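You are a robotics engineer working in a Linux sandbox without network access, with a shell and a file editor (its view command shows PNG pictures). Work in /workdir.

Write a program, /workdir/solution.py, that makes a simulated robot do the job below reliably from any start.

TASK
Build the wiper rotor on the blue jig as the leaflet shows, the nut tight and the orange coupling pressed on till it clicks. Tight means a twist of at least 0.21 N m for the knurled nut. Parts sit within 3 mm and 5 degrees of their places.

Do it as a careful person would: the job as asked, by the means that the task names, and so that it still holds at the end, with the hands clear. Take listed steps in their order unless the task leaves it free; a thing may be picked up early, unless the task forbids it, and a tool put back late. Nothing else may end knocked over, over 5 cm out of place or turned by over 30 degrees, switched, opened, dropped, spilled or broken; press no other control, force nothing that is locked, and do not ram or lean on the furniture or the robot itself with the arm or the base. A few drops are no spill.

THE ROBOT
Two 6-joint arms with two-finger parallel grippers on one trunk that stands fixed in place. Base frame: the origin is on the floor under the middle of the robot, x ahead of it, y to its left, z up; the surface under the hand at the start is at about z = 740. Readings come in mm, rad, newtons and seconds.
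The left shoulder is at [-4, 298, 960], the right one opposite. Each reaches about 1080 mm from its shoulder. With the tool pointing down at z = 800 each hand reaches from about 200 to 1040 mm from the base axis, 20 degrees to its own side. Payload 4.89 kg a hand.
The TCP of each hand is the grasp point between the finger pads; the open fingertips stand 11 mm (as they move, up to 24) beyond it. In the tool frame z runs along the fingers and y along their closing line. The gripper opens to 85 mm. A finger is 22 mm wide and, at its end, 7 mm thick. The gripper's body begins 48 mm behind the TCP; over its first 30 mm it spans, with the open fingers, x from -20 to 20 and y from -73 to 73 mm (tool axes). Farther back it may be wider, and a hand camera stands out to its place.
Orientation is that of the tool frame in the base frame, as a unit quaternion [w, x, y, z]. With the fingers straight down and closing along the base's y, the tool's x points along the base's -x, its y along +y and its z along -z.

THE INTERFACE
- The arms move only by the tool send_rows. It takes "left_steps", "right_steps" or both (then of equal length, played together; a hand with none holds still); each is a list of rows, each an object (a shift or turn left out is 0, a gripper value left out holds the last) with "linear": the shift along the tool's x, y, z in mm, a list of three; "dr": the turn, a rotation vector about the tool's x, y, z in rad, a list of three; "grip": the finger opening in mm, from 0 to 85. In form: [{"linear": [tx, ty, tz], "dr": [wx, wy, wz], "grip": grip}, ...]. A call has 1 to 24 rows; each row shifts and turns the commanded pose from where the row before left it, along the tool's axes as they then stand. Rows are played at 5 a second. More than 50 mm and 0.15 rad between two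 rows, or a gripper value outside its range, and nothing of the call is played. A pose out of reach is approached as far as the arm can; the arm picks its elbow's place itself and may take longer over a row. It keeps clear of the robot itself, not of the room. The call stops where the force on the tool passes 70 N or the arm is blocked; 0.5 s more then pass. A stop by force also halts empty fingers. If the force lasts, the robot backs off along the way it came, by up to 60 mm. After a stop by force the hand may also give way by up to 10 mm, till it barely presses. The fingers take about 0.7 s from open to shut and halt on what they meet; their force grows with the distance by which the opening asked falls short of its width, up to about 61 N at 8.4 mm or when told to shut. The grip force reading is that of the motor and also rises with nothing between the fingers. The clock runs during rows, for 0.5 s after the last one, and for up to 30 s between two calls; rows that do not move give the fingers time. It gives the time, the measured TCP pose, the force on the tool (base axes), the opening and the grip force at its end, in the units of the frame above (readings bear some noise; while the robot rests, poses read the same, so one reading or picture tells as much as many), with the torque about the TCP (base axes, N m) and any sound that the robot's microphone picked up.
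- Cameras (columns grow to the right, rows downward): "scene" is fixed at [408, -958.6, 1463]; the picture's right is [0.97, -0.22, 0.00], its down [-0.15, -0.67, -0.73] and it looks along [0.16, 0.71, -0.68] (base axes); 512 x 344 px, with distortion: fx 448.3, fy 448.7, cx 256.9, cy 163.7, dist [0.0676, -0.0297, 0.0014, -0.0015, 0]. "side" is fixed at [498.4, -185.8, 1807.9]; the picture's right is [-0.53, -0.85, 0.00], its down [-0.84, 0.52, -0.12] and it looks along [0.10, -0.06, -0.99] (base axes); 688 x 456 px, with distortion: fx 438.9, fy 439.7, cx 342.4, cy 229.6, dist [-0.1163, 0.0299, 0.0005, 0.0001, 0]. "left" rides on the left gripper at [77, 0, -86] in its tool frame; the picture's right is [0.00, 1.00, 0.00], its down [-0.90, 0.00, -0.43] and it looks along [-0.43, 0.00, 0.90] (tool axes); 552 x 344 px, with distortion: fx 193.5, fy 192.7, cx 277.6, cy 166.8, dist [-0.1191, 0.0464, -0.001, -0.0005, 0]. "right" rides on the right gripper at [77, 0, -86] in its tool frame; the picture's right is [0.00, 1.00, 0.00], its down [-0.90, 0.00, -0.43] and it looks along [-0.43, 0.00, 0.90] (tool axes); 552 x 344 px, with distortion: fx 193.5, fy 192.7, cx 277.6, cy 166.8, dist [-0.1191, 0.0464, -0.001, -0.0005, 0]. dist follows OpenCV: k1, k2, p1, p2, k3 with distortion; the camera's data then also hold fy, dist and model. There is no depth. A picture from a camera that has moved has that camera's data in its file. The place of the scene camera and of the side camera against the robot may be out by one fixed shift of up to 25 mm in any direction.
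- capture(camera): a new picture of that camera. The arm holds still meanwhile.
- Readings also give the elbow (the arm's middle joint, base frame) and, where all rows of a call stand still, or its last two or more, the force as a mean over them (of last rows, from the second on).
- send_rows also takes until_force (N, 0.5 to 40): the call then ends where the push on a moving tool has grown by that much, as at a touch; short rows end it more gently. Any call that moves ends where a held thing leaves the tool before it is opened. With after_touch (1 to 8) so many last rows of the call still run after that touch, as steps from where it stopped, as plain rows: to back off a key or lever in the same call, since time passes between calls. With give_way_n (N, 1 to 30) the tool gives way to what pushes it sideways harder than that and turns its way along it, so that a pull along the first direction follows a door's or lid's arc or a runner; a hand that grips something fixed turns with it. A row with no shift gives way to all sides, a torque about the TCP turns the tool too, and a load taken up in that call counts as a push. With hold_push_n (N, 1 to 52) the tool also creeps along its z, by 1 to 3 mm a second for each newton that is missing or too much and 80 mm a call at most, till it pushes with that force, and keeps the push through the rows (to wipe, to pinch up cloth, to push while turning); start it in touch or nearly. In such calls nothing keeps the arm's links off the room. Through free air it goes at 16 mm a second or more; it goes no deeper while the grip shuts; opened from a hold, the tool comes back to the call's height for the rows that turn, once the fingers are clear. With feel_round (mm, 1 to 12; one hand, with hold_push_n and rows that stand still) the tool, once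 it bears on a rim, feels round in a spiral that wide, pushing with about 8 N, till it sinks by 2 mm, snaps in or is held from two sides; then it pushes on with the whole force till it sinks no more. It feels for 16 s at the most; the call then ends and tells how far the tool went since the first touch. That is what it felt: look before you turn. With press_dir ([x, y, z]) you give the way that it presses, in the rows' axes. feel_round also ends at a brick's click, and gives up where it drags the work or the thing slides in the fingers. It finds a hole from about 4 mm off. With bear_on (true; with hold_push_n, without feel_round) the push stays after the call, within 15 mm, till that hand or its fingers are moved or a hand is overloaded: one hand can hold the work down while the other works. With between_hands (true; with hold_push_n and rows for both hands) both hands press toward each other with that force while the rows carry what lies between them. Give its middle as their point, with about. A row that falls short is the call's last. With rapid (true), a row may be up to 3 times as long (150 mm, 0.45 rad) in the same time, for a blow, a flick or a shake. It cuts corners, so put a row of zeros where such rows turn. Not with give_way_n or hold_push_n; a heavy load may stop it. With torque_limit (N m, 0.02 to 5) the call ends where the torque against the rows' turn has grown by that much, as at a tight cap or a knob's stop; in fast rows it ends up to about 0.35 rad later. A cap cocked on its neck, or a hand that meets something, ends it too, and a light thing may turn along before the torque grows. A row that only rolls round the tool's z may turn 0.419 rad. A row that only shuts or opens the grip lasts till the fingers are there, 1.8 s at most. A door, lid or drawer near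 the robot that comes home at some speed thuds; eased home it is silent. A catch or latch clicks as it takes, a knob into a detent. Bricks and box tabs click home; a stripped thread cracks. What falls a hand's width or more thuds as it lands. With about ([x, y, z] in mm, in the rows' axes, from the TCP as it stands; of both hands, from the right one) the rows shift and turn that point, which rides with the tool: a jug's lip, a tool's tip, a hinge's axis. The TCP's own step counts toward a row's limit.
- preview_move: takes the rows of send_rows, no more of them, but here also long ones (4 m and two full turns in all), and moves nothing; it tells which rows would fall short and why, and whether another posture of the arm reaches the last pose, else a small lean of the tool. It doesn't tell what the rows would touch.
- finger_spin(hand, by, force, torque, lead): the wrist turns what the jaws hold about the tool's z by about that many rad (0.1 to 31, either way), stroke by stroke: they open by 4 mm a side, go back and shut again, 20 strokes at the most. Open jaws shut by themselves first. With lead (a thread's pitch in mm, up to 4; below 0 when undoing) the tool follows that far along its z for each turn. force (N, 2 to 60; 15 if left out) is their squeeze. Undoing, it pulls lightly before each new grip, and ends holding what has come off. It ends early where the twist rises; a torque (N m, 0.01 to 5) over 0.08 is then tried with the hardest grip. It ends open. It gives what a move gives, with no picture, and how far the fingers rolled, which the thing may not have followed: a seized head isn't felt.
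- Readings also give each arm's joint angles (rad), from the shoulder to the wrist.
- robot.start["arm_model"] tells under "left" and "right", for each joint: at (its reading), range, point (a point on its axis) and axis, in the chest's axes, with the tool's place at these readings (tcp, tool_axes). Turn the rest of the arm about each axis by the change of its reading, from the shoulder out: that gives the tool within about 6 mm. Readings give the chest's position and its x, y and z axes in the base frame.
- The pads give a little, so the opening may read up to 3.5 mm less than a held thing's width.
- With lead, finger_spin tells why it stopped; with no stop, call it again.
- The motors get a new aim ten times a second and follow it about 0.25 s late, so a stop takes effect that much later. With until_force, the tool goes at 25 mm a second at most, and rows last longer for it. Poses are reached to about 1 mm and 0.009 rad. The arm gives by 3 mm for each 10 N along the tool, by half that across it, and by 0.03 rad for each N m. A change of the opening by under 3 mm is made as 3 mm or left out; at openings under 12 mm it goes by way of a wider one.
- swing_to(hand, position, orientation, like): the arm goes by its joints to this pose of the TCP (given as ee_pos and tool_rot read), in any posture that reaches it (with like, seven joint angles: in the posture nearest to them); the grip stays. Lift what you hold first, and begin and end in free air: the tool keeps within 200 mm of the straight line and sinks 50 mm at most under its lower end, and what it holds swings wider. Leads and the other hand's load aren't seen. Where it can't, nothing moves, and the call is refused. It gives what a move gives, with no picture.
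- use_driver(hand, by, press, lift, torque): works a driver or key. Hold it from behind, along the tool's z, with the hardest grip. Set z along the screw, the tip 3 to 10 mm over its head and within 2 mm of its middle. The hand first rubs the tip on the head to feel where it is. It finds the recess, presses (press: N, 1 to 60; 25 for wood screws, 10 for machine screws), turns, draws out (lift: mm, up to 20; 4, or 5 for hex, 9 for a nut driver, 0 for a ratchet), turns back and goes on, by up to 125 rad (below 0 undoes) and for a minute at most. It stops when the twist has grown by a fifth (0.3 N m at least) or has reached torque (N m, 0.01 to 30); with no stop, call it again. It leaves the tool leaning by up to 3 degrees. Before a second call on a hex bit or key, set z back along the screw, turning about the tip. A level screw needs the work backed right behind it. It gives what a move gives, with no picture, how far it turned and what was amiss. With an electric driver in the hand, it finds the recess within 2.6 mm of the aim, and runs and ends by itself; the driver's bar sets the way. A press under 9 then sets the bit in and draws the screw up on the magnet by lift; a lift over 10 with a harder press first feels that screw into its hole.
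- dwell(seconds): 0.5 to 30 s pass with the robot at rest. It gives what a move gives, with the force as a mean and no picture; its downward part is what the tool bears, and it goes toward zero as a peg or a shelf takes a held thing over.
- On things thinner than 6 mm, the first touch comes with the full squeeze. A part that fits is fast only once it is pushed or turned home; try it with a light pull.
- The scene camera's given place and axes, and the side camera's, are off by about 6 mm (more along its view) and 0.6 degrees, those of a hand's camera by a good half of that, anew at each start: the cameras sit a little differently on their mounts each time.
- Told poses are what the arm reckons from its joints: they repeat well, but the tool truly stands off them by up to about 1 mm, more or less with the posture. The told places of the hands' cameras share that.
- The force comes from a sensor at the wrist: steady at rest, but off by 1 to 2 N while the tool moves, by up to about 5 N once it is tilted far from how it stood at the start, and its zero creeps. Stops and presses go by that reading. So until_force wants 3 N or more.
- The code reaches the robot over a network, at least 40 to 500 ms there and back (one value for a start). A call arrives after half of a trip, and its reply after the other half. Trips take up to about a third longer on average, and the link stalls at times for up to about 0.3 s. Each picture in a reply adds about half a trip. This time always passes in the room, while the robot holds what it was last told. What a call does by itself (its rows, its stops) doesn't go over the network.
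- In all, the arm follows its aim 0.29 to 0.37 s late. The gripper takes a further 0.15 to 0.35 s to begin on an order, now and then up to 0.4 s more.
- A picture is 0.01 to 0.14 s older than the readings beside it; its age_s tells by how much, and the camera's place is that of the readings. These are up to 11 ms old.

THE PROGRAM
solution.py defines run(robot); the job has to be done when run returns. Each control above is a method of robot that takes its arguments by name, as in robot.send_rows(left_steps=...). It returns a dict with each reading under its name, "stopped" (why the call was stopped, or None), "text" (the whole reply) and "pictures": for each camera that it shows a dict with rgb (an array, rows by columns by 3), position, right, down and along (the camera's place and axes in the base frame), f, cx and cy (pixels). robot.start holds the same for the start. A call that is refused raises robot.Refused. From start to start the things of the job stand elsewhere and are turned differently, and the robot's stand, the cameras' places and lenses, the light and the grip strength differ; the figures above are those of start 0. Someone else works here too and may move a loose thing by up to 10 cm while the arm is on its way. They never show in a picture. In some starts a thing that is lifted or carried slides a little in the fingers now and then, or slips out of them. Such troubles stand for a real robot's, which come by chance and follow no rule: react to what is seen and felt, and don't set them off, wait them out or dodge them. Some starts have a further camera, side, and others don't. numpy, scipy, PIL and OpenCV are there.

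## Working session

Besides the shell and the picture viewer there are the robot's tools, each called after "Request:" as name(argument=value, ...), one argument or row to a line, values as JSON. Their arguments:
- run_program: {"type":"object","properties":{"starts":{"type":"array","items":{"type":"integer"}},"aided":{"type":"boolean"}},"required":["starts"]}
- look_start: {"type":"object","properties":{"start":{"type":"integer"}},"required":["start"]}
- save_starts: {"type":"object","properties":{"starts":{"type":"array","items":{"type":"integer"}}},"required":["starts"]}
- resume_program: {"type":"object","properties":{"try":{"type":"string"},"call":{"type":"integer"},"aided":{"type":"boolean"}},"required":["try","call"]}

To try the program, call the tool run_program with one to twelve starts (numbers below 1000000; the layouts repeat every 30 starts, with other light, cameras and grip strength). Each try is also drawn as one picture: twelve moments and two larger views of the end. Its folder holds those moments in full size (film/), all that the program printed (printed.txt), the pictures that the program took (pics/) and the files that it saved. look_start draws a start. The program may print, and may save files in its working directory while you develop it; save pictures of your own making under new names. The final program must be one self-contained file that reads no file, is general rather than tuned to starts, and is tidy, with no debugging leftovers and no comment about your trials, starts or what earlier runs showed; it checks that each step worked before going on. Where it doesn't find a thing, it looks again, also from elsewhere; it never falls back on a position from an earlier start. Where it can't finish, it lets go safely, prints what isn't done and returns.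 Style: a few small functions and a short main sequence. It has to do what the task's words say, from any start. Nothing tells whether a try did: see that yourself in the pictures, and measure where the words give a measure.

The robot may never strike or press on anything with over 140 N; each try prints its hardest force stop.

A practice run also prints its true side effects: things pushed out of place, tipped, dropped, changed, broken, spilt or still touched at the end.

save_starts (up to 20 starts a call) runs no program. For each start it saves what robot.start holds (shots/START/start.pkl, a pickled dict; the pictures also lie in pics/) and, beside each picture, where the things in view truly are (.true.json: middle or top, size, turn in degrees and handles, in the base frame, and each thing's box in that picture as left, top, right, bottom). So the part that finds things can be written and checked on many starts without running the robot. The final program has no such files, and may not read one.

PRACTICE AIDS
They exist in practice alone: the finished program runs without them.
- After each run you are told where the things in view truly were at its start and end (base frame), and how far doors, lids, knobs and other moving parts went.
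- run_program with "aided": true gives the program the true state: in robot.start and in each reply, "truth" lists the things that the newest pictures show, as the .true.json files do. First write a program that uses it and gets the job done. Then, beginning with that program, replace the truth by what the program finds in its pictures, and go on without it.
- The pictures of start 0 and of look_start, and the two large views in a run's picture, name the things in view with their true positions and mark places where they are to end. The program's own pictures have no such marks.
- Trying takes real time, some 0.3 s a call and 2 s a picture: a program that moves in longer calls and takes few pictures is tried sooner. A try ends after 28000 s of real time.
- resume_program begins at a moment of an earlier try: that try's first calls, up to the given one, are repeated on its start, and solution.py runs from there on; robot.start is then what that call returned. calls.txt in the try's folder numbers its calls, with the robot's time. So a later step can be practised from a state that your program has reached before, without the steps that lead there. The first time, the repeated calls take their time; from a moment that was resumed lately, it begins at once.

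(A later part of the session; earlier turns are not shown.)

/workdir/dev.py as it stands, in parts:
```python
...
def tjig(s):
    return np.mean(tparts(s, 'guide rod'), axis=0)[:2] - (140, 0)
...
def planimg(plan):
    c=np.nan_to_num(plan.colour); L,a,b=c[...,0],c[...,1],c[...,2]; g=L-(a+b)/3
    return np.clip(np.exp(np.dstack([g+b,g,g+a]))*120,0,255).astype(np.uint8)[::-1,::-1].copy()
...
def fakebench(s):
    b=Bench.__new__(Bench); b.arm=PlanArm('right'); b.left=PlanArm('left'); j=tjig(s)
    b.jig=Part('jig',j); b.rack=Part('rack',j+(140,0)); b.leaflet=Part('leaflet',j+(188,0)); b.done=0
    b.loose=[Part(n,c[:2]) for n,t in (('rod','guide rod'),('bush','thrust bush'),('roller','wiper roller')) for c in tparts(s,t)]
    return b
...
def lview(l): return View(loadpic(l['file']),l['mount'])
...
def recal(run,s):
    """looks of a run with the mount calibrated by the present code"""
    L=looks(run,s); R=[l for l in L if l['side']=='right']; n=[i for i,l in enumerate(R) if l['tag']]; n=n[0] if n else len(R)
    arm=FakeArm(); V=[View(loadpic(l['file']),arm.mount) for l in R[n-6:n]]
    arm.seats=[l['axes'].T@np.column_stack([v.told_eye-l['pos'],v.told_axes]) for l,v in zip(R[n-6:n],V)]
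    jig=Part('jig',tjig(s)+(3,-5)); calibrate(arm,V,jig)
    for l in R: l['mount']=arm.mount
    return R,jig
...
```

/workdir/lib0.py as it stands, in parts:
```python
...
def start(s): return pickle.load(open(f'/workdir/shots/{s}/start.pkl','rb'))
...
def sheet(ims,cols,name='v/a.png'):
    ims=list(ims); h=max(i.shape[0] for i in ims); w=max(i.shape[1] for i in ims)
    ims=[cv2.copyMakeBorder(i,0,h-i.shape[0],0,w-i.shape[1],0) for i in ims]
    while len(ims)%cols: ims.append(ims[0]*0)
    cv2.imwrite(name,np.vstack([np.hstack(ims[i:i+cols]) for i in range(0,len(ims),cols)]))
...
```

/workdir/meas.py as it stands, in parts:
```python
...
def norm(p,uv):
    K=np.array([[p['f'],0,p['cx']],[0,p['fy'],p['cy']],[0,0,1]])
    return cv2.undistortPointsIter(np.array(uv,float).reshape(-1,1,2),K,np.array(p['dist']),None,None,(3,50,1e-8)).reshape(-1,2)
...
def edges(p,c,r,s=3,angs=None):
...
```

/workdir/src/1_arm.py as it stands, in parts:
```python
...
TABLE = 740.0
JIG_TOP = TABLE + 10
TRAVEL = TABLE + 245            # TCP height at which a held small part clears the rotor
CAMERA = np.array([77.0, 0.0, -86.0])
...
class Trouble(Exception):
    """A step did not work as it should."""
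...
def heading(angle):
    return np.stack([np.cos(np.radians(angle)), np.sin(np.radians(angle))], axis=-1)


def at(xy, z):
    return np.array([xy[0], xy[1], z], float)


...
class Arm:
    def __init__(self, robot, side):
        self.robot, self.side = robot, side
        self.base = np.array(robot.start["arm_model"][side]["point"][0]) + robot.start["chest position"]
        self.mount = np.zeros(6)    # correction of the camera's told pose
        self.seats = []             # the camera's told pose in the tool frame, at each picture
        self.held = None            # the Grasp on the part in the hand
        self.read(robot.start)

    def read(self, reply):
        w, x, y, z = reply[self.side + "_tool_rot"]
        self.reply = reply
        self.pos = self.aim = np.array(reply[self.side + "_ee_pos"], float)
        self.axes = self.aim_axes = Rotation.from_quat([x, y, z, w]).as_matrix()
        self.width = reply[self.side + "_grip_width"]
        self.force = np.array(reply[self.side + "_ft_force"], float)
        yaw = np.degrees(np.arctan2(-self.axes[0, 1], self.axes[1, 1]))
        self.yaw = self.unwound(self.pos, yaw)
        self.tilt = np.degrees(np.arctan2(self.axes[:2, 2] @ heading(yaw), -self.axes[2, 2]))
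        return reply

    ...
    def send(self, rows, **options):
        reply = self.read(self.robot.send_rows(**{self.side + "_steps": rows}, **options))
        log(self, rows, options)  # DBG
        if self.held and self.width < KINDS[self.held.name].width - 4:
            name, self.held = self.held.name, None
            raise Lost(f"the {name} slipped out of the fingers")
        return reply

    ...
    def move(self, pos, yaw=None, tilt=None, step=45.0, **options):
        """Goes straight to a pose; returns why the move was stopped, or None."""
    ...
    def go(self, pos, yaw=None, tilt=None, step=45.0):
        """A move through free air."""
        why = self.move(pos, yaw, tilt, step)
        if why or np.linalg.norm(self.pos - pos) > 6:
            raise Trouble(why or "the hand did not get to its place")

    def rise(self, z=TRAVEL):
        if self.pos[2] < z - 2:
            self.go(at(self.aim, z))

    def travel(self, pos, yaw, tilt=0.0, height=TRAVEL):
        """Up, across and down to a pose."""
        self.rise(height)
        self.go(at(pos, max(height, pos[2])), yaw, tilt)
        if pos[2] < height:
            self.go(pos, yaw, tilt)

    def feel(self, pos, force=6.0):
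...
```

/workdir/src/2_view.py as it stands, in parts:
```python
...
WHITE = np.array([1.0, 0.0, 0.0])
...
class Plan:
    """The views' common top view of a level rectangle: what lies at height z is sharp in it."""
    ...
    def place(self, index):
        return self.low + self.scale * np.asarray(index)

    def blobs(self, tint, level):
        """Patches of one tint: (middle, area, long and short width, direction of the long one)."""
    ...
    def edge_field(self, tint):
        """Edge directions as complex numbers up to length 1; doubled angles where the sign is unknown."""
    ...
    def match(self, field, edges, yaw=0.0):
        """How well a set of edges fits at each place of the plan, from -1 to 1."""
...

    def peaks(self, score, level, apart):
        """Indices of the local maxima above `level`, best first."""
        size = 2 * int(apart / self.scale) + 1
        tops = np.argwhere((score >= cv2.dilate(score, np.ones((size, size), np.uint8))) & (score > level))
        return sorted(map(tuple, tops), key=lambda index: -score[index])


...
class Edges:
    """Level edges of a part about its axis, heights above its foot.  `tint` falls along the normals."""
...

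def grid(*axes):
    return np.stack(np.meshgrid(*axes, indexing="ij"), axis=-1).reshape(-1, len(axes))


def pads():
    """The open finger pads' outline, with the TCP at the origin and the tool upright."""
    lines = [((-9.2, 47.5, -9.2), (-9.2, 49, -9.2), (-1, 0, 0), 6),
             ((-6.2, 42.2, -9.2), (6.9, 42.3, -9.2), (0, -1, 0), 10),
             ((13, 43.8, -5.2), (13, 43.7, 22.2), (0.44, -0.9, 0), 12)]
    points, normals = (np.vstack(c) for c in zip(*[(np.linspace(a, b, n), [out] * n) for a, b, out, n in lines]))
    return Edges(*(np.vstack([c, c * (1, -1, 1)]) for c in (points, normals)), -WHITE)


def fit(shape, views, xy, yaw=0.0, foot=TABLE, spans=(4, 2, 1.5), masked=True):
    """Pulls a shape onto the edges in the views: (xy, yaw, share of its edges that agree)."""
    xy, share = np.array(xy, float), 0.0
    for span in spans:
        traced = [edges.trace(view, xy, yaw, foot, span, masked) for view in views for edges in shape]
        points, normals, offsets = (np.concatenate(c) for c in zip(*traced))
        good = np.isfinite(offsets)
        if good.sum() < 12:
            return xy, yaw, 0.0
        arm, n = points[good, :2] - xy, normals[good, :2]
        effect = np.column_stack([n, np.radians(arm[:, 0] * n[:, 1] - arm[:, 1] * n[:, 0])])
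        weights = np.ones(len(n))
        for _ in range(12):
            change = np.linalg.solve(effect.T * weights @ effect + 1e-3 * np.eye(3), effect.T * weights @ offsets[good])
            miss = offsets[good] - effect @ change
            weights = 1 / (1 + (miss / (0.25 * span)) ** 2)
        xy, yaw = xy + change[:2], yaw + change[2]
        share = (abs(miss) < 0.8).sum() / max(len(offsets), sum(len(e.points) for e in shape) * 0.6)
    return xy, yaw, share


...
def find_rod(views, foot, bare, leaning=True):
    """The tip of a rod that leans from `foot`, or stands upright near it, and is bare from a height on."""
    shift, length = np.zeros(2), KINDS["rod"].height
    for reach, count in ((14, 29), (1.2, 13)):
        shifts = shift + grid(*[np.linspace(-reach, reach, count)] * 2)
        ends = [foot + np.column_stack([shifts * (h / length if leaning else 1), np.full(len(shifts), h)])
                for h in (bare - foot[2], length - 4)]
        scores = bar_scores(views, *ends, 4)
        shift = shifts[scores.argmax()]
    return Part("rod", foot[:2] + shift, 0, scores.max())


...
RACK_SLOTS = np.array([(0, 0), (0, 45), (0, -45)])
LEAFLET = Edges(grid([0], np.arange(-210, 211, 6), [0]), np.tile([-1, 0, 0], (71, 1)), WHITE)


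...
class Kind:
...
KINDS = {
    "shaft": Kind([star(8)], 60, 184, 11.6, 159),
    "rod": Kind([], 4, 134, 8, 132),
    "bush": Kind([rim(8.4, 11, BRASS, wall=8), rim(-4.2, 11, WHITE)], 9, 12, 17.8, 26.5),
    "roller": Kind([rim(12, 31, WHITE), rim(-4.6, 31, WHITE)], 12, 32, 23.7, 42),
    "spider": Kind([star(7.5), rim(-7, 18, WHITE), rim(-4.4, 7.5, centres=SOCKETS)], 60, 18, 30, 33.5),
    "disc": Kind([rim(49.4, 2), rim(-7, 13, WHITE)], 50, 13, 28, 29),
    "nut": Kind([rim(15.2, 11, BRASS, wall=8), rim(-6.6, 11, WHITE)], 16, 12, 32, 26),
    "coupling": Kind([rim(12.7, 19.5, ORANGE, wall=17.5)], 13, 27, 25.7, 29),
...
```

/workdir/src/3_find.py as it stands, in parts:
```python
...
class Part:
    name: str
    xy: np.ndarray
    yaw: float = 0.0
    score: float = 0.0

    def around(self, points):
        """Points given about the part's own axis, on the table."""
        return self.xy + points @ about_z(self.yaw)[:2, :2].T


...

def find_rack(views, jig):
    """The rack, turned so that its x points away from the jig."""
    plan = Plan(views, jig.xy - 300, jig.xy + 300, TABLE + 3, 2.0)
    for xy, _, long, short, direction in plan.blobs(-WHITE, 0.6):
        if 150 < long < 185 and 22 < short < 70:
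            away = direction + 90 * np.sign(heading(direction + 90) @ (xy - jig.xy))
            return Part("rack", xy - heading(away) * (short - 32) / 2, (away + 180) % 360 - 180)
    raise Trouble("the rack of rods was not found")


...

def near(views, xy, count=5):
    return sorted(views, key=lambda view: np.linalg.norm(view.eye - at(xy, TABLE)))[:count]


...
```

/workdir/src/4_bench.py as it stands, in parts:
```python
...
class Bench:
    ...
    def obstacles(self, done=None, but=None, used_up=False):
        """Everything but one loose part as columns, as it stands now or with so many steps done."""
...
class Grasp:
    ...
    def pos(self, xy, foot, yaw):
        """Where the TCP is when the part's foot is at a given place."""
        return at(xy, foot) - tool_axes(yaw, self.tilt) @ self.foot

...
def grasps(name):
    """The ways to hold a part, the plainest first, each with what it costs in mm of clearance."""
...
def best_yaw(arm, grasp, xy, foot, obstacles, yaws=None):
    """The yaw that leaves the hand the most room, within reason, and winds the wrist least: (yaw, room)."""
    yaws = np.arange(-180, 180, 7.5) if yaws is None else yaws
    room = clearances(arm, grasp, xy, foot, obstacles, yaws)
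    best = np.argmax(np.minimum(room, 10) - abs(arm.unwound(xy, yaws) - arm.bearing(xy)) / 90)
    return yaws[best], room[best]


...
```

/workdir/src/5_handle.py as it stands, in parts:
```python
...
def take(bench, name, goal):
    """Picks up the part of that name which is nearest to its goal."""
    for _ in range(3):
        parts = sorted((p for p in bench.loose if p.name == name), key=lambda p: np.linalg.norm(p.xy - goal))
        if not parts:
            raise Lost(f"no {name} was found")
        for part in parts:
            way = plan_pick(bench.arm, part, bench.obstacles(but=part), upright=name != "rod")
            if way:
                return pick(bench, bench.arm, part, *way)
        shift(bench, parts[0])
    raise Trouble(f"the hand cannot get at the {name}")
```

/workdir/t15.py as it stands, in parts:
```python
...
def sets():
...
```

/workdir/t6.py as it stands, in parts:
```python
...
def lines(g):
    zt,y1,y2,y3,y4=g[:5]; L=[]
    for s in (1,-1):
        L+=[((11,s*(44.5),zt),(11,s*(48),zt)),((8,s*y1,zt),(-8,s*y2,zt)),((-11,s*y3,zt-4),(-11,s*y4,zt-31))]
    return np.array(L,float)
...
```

```bash
cd /workdir && cat > t21.py <<'E'
from dev import *
ims=[]
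for run,s in [(15,11),(16,0),(16,1),(16,6),(16,9),(16,13),(16,26)]:
    L,jig=recal(run,s); n=[i for i,l in enumerate(L) if l['tag']]; n=n[0] if n else len(L)
    V=[lview(l) for l in L[n-6:n]]
    plan=Plan(V,jig.xy-(100,170),jig.xy+(240,170),TABLE+3,1.0); ims.append(planimg(plan))
    plan=Plan(V,jig.xy-300,jig.xy+300,TABLE+3,2.0)
    print(s,[(b[0]-jig.xy,round(b[2]),round(b[3])) for b in plan.blobs(-WHITE,0.6) if b[2]>100])
sheet(ims,4)
E
python3 t21.py; tail -12 runs/016_start26/log.txt | cut -c1-400
```

```text
11 [(array([154.,   0.]), 166, 62), (array([ 45.8, -33.4]), 139, 53)]
0 [(array([146.,   0.]), 166, 46), (array([ 29.44, -45.74]), 130, 58)]
1 [(array([149.81,  -0.57]), 167, 70), (array([ 38.82, -31.67]), 150, 74)]
6 [(array([154.13,  -1.2 ]), 168, 70), (array([ 21.29, -34.65]), 143, 86)]
9 [(array([147.,   0.]), 166, 48), (array([ 37.85, -30.26]), 135, 71)]
13 [(array([148.,   0.]), 166, 50), (array([ 25.56, -43.67]), 154, 70)]
26 [(array([147.,   0.]), 166, 48), (array([ 34.24, -40.53]), 159, 60)]
#114 lowered [729.55, -434.96, 740.47] aim [729.03, -434.28] 736.0
#121 hover roller [969.89, -435.13] [0.37, 0.65] 0.94 yaw -7.5 tilt 10
#124 gripped [966.8, -434.8, 784.1] [0.0, -0.07, 0.46] 23.2 66.9 [0.2, -0.2, 1.4]
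#126 put down roller [ 894.  -544.3] yaw -7.5 sc 0.00
#131     right [891.7, -543.4, 784.0] F [0.6, -0.7, 2.2] w 23.2 [] stopped in row 10 (right hand): TOUCH
#131 lowered [894.68, -544.25, 740.36] aim [894.03, -544.28] 736.0
#138 hover spider [849.63, -56.34] [-0.35, -0.66] 0.78 yaw 15.0 tilt 10
#141 gripped [846.5, -57.4, 775.5] [-0.11, -0.25, 0.36] 29.5 66.3 [-0.9, 0.0, 2.2]
#143 put down spider [774.   50.7] yaw 120.2 sc 0.00
#148     right [771.6, 50.1, 775.4] F [-0.4, 0.1, -1.4] w 29.5 [] stopped in row 10 (right hand): TOUCH
#148 lowered [774.54, 51.23, 740.27] aim [774.03, 50.72] 736.0
#151 STOPPED neither hand can get at the disc
```

View /workdir/v/a.png

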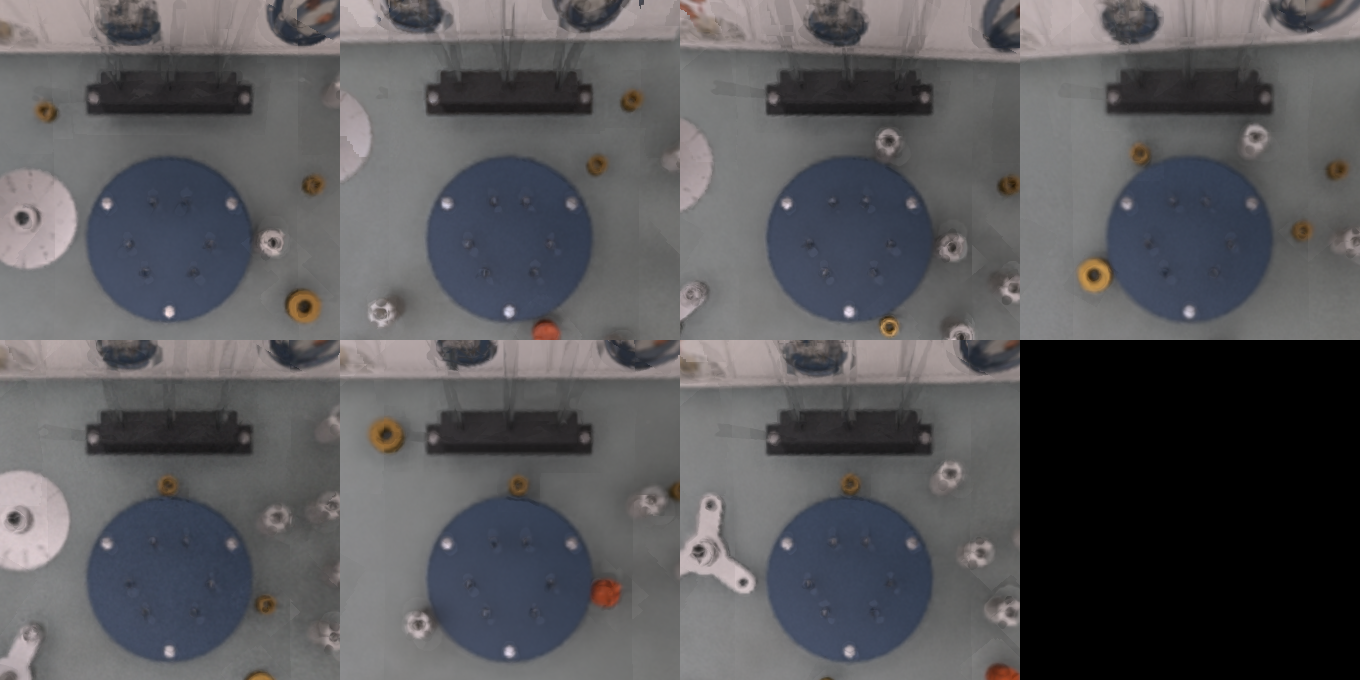

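```bash
cd /workdir && grep -E "found|leaflet" runs/016_start26/log.txt | head -3 | cut -c1-900; cat > t22.py <<'E'
from dev import *
b=fakebench(26); b.leaflet=Part('leaflet',np.array([1012.,-200]),0)
for xy in [(945,105),(960,130),(980,150)]:
  p=Part('disc',np.array(xy,float)); ob=b.obstacles()
  for arm in (b.arm,b.left):
    print(xy,arm.side,[(g.tilt,*np.round(best_yaw(arm,g,p.xy,TABLE,ob),1).tolist()) for g,c in grasps('disc')])
E
python3 t22.py
```

```text
#31 found bush [ 918.1 -199.8] yaw 0.0 sc 0.56 bush [ 716.9 -176.6] yaw 0.0 sc 0.67 roller [ 848.  -318.8] yaw 0.0 sc 0.97 roller [ 920.  -291.8] yaw 0.0 sc 0.97 rod [ 965.4 -199.3] yaw 0.0 sc 0.65 spider [850.  -56.1] yaw 112.8 sc 0.83 rod [ 964.8 -244.3] yaw 0.0 sc 0.69 rod [ 965.  -154.1] yaw 0.0 sc 0.67 roller [ 794.  -345.8] yaw 0.0 sc 0.96 bush [ 663.2 -181.8] yaw 0.0 sc 0.45 coupling [ 726.  -349.1] yaw 0.0 sc 0.77 roller [ 866.  -374.3] yaw 0.0 sc 0.97 roller [ 638.  -305.3] yaw 0.0 sc 0.96 shaft [658.4 -48.2] yaw 16.4 sc 0.71 roller [ 665.  -384.8] yaw 0.0 sc 0.96 roller [ 971.  -434.3] yaw 0.0 sc 0.94 nut [ 851.2 -477.8] yaw 0.0 sc 0.38 disc [947.   92.2] yaw 0.0 sc 0.61 roller [ 677.  -506.3] yaw 0.0 sc 0.95 roller [ 863.  -617.3] yaw 0.0 sc 0.94
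#31 jig [ 824.  -199.3] yaw 0.1 sc 0.00 rack [ 963.  -199.3] yaw 0.0 sc 0.00 leaflet [1020.  -208.3] yaw 1.0 sc 0.89
#56 found bush [ 918.6 -200.6] yaw 0.0 sc 0.31 bush [ 716.5 -176.1] yaw 0.0 sc 0.34 roller [ 848.  -318.8] yaw 0.0 sc 0.97 roller [ 920.  -291.8] yaw 0.0 sc 0.95 rod [ 963.2 -199.3] yaw 0.0 sc 0.67 spider [850.  -55.7] yaw 112.8 sc 0.72 rod [ 964.8 -244.1] yaw 0.0 sc 0.74 rod [ 966.2 -153.5] yaw 0.0 sc 0.73 roller [ 792.5 -345.8] yaw 0.0 sc 0.96 bush [ 661.2 -181.2] yaw 0.0 sc 0.30 coupling [ 725.7 -349.2] yaw 0.0 sc 0.65 roller [ 866.  -374.3] yaw 0.0 sc 0.96 roller [ 638.  -306.8] yaw 0.0 sc 0.95 shaft [658.4 -48.2] yaw 16.0 sc 0.76 roller [ 665.  -384.8] yaw 0.0 sc 0.96 disc [1071.5 -306.8] yaw 0.0 sc 0.43 roller [ 969.5 -435.8] yaw 0.0 sc 0.94 nut [ 850.5 -480.1] yaw 0.0 sc 0.35 disc [947.   90.7] yaw 0.0 sc 0.62 roller [ 677.  -506.3] yaw 0.0 sc 0.96 roller [ 863.  -617.3] yaw 0.0 sc 0.96
(945, 105) right [(0, 22.5, -99.0), (10, 22.5, -99.0), (-10, 22.5, -99.0), (18, 22.5, -99.0), (-18, 22.5, -99.0), (26, 22.5, -99.0), (34, 22.5, -99.0)]
(945, 105) left [(0, -15.0, -99.0), (10, -15.0, -99.0), (-10, -15.0, -99.0), (18, -15.0, 89.2), (-18, 127.5, 74.3), (26, -15.0, 89.7), (34, -15.0, 90.1)]
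(960, 130) right [(0, 22.5, -99.0), (10, 22.5, -99.0), (-10, 22.5, -99.0), (18, 22.5, -99.0), (-18, 22.5, -99.0), (26, 22.5, -99.0), (34, 22.5, -99.0)]
(960, 130) left [(0, -7.5, -99.0), (10, -7.5, -99.0), (-10, -7.5, -99.0), (18, -7.5, 83.9), (-18, 135.0, 82.8), (26, -7.5, 91.8), (34, -7.5, 96.3)]
(980, 150) right [(0, 22.5, -99.0), (10, 22.5, -99.0), (-10, 22.5, -99.0), (18, 22.5, -99.0), (-18, 22.5, -99.0), (26, 22.5, -99.0), (34, 22.5, -99.0)]
(980, 150) left [(0, -7.5, -99.0), (10, -7.5, -99.0), (-10, -7.5, -99.0), (18, -7.5, -99.0), (-18, -7.5, -99.0), (26, -7.5, 91.7), (34, -7.5, 98.2)]
```

```bash
cd /workdir && cp -r src src_ctx3
python3 - <<'E'
import re
def sub(f,a,b):
    s=open(f).read(); assert a in s,(f,a); open(f,'w').write(s.replace(a,b))
f='src/1_arm.py'
sub(f,"TRAVEL = TABLE + 245            # TCP height at which a held small part clears the rotor","TRAVEL = TABLE + 245            # TCP height at which the empty hand clears the rotor")
sub(f,"""        self.held = None            # the Grasp on the part in the hand
""","""        self.held = None            # the Grasp on the part in the hand
        self.heard = ""
""")
sub(f,"""        self.force = np.array(reply[self.side + "_ft_force"], float)
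""","""        self.force = np.array(reply[self.side + "_ft_force"], float)  # DBG
        self.heard += " ".join(line for line in reply["text"].splitlines() if line.startswith("heard"))
""")
sub(f,"""        if self.held and self.width < KINDS[self.held.name].width - 4:
""","""        if self.held and (self.width < KINDS[self.held.name].width - 2.5 or "left the tool" in reply["text"]):
""")
sub(f,"""        why = self.move(pos, yaw, tilt, step)
        if why or np.linalg.norm(self.pos - pos) > 6:
            raise Trouble(why or "the hand did not get to its place")

    def rise(self, z=TRAVEL):
        if self.pos[2] < z - 2:
            self.go(at(self.aim, z))

    def travel(self, pos, yaw, tilt=0.0, height=TRAVEL):
        \"\"\"Up, across and down to a pose.\"\"\"
        self.rise(height)
        self.go(at(pos, max(height, pos[2])), yaw, tilt)
        if pos[2] < height:
            self.go(pos, yaw, tilt)
""","""        for _ in range(3):
            why = self.move(pos, yaw, tilt, step)
            if why or np.linalg.norm(self.pos - pos) < 3:
                break
        if why or np.linalg.norm(self.pos - pos) > 6:
            raise Trouble(why or "the hand did not get to its place")

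    def rise(self, z=TRAVEL, step=45.0):
        if self.pos[2] < z - 2:
            self.go(at(self.aim, z), step=step)

    def travel(self, pos, yaw, tilt=0.0, height=TRAVEL):
        \"\"\"Up, across and down to a pose.\"\"\"
        self.rise(height)
        self.go(at(pos, max(height, pos[2])), yaw, tilt)
        if pos[2] < height:
            self.go(pos, yaw, tilt)
""")
f='src/2_view.py'
sub(f,'''    def peaks(self''','''    def best(self, name, edges, yaws):
        """The place and yaw at which a set of edges fits best."""
        field = self.edge_field(edges.tint)
        scores = np.array([self.match(field, edges, yaw) for yaw in yaws])
        turn, *index = np.unravel_index(scores.argmax(), scores.shape)
        return Part(name, self.place(index), yaws[turn], scores.max())

    def peaks(self''')
sub(f,'''def grid(*axes):''','''def lines(tint, *pieces):
    """Straight edges, each as (one end, the other, its normal, how many points)."""
    points, normals = zip(*[(np.linspace(a, b, count), [out] * count) for a, b, out, count in pieces])
    return Edges(np.vstack(points), np.vstack(normals), tint)


def mirrored(edges):
    return Edges(*(np.vstack([c, c * (1, -1, 1)]) for c in (edges.points, edges.normals)), edges.tint)


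def grid(*axes):''')
s=open(f).read()
a=s.index('def pads():'); b=s.index('def fit(')
s=s[:a]+s[b:]
s=s.replace('''LEAFLET = Edges(grid([0], np.arange(-210, 211, 6), [0]), np.tile([-1, 0, 0], (71, 1)), WHITE)
''','''RACK = mirrored(lines(-WHITE, ((-15, 2, 3), (-15, 80, 3), (-1, 0, 0), 20), ((-13, 82, 3), (13, 82, 3), (0, 1, 0), 12),
                      ((15, 68, 3), (15, 80, 3), (1, 0, 0), 6)))
LEAFLET = lines(WHITE, ((0, -210, 3), (0, 210, 3), (-1, 0, 0), 71))
# The open finger pads as the hand's camera sees them, with the TCP at the origin and the tool upright.
PADS = mirrored(lines(-WHITE, ((-9.2, 47.5, -9.2), (-9.2, 49, -9.2), (-1, 0, 0), 6),
                      ((-6.2, 42.2, -9.2), (6.9, 42.3, -9.2), (0, -1, 0), 10),
                      ((13, 43.8, -5.2), (13, 43.7, 22.2), (0.44, -0.9, 0), 12)))
''')
s=s.replace('Kind([], 4, 134, 8, 132)','Kind([], 4, 134, 8, 116)').replace('12, 32, 23.7, 42)','12, 32, 23.7, 28)')
s=s.replace('50, 13, 28, 29)','50, 13, 27.4, 28)').replace('16, 12, 32, 26)','16, 12, 31.6, 26)').replace('60, 18, 30, 33.5)','60, 18, 29.7, 33.5)')
s=s.replace('''    for reach, count in ((14, 29), (1.2, 13)):''','''    for reach, count in ((14, 29) if leaning else (5, 11), (1.2, 13)):''')
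s=s.replace('''    score: float = 0.0

    def around''','''    score: float = 0.0
    lying: bool = False     # then xy is its middle, and yaw the direction of its foot

    def around''')
open(f,'w').write(s)
f='src/3_find.py'
s=open(f).read().replace('pads()','PADS')
a=s.index('def find_rack('); b=s.index('def near(')
s=s[:a]+'''def find_fixtures(views, jig):
    """The rack of rods, its x pointing away from the jig, and the leaflet's lower edge behind it."""
    rack = Plan(views, jig.xy - 260, jig.xy + 260, TABLE + 3, 1.5).best("rack", RACK, np.arange(-180, 180, 3))
    rack.xy, rack.yaw, _ = fit([RACK], near(views, rack.xy, 8), rack.xy, rack.yaw)
    rack.yaw += 180 * (heading(rack.yaw) @ (rack.xy - jig.xy) < 0)
    plan = Plan(views, rack.xy - 330, rack.xy + 330, TABLE + 3, 3.0)
    return rack, plan.best("leaflet", LEAFLET, rack.yaw + np.arange(-8, 8.1))


'''+s[b:]
open(f,'w').write(s)
E
cat > t21.py <<'E'
from dev import *
import time
for run,s in [(15,11),(16,0),(16,1),(16,6),(16,9),(16,13),(16,26)]:
    L,jig=recal(run,s); n=[i for i,l in enumerate(L) if l['tag']]; n=n[0] if n else len(L)
    for V in ([lview(l) for l in L[n-6:n]],[lview(l) for l in L[n-6:n+7]]):
        t=time.time(); r,l=find_fixtures(V,jig); print(s,len(V),r.xy-tjig(s),round(r.yaw,1),round(r.score,2),l.xy-tjig(s),round(l.yaw,1),round(l.score,2),round(time.time()-t,1),end=' | ')
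    print([round(find_rod(near(V,xy,8),at(xy,744),790,False).score,2) for xy in r.around(RACK_SLOTS)])
E
python3 t21.py
```

```text
11 6 [140.12   0.52] -0.0 0.91 [185.12  -5.48] -0.0 0.93 1.6 | 11 13 [139.8    0.31] -0.2 0.92 [184.8   -5.69] -0.2 0.93 1.6 | [np.float64(0.66), np.float64(0.64), np.float64(0.69)]
0 6 [140.01   0.72] 0.1 0.92 [197.01  48.72] 0.1 0.87 1.4 | 0 13 [139.9    0.67] -0.0 0.94 [196.9   51.67] -0.0 0.9 1.5 | [np.float64(0.71), np.float64(0.66), np.float64(0.67)]
1 6 [139.11   0.99] -0.1 0.9 [184.11 -26.01] -2.1 0.9 1.4 | 1 6 [139.11   0.99] -0.1 0.9 [184.11 -26.01] -2.1 0.9 1.5 | [np.float64(0.61), np.float64(0.67), np.float64(0.67)]
6 6 [141.56   1.17] -0.1 0.9 [192.56   1.17] 3.9 0.88 1.5 | 6 13 [141.49   1.12] -0.2 0.91 [192.49   7.12] 3.8 0.9 1.5 | [np.float64(0.62), np.float64(0.56), np.float64(0.62)]
9 6 [140.06   1.32] 0.0 0.91 [200.06   1.32] 0.0 0.9 1.5 | 9 13 [139.86   1.01] -0.1 0.93 [199.86   1.01] -0.1 0.9 1.5 | [np.float64(0.67), np.float64(0.63), np.float64(0.67)]
13 6 [139.62   0.76] 0.2 0.9 [199.62  -2.24] 0.2 0.9 1.4 | 13 13 [139.43   0.54] 0.0 0.91 [199.43   0.54] 0.0 0.91 1.6 | [np.float64(0.67), np.float64(0.63), np.float64(0.66)]
26 6 [138.97   0.92] 0.1 0.91 [195.97 -11.08] 1.1 0.87 1.5 | 26 13 [138.81   1.04] 0.0 0.95 [192.81  -7.96] 1.0 0.89 1.6 | [np.float64(0.65), np.float64(0.65), np.float64(0.68)]
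```

```bash
cd /workdir && python3 -c "
from dev import *
S=start(0); m=S['arm_model']['right']
for k in m: print(k,np.round(m[k],2).tolist())
print(S['text'][:1500])"; grep -n "left the tool" -r runs/016_start0/calls.txt | cut -c1-300; cat t10.py
```

```text
at [-0.42, -0.09, 0.0, 1.86, 1.77, 1.57, -0.41]
range [[-2.97, 2.97], [-1.66, 1.95], [0.0, 0.0], [0.03, 2.86], [-1.15, 4.76], [-2.97, 2.97], [-3.05, 3.05]]
point [[60.0, -420.0, 0.0], [115.7, -293.7, 0.0], [115.7, -293.7, 0.0], [26.2, -397.5, 423.1], [377.9, -552.5, 346.2], [429.1, -436.3, 346.2], [520.7, -476.6, 246.2]]
axis [[0.0, 0.0, 1.0], [0.4, 0.92, 0.0], [0.0, 0.0, 0.0], [0.4, 0.92, 0.0], [-0.4, -0.92, 0.0], [-0.92, 0.4, -0.0], [0.0, 0.0, -1.0]]
from dev import *
import time
for s in range(30):
    b=fakebench(s); out=[]; t=time.time(); allp=list(b.loose)
    for p in allp:
        done={'rod':1,'bush':6,'roller':15}[p.name]
        order=['rod','bush','roller']
        b.loose=[q for q in allp if order.index(q.name)>=order.index(p.name)]
        ob=b.obstacles(done,p); r=plan_pick(b.arm,p,ob,upright=p.name!='rod')
        if r is None:
            r1=plan_pick(b.arm,p,ob)
            b.loose=allp; r=plan_pick(b.arm,p,b.obstacles(0,p))
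            out.append((p.name,(p.xy-b.jig.xy).astype(int).tolist(),'late',r1 and (r1[0].tilt,float(r1[1])),'early',r and (r[0].tilt,float(r[1]),round(float(best_yaw(b.arm,r[0],p.xy,740,b.obstacles(0,p))[1]),1))))
        elif r[0].tilt: out.append((p.name,r[0].tilt,float(r[1])))
    if out: print(s,round(time.time()-t,1),out)Traceback (most recent call last):
  File "<string>", line 4, in <module>
    for k in m: print(k,np.round(m[k],2).tolist())
                        ~~~~~~~~^^^^^^^^
    return _wrapfunc(a, 'round', decimals=decimals, out=out)
    return _wrapit(obj, method, *args, **kwds)
    result = getattr(arr, method)(*args, **kwds)
numpy._core._exceptions._UFuncOutputCastingError: Cannot cast ufunc 'multiply' output from dtype('float64') to dtype('bool') with casting rule 'same_kind'
```

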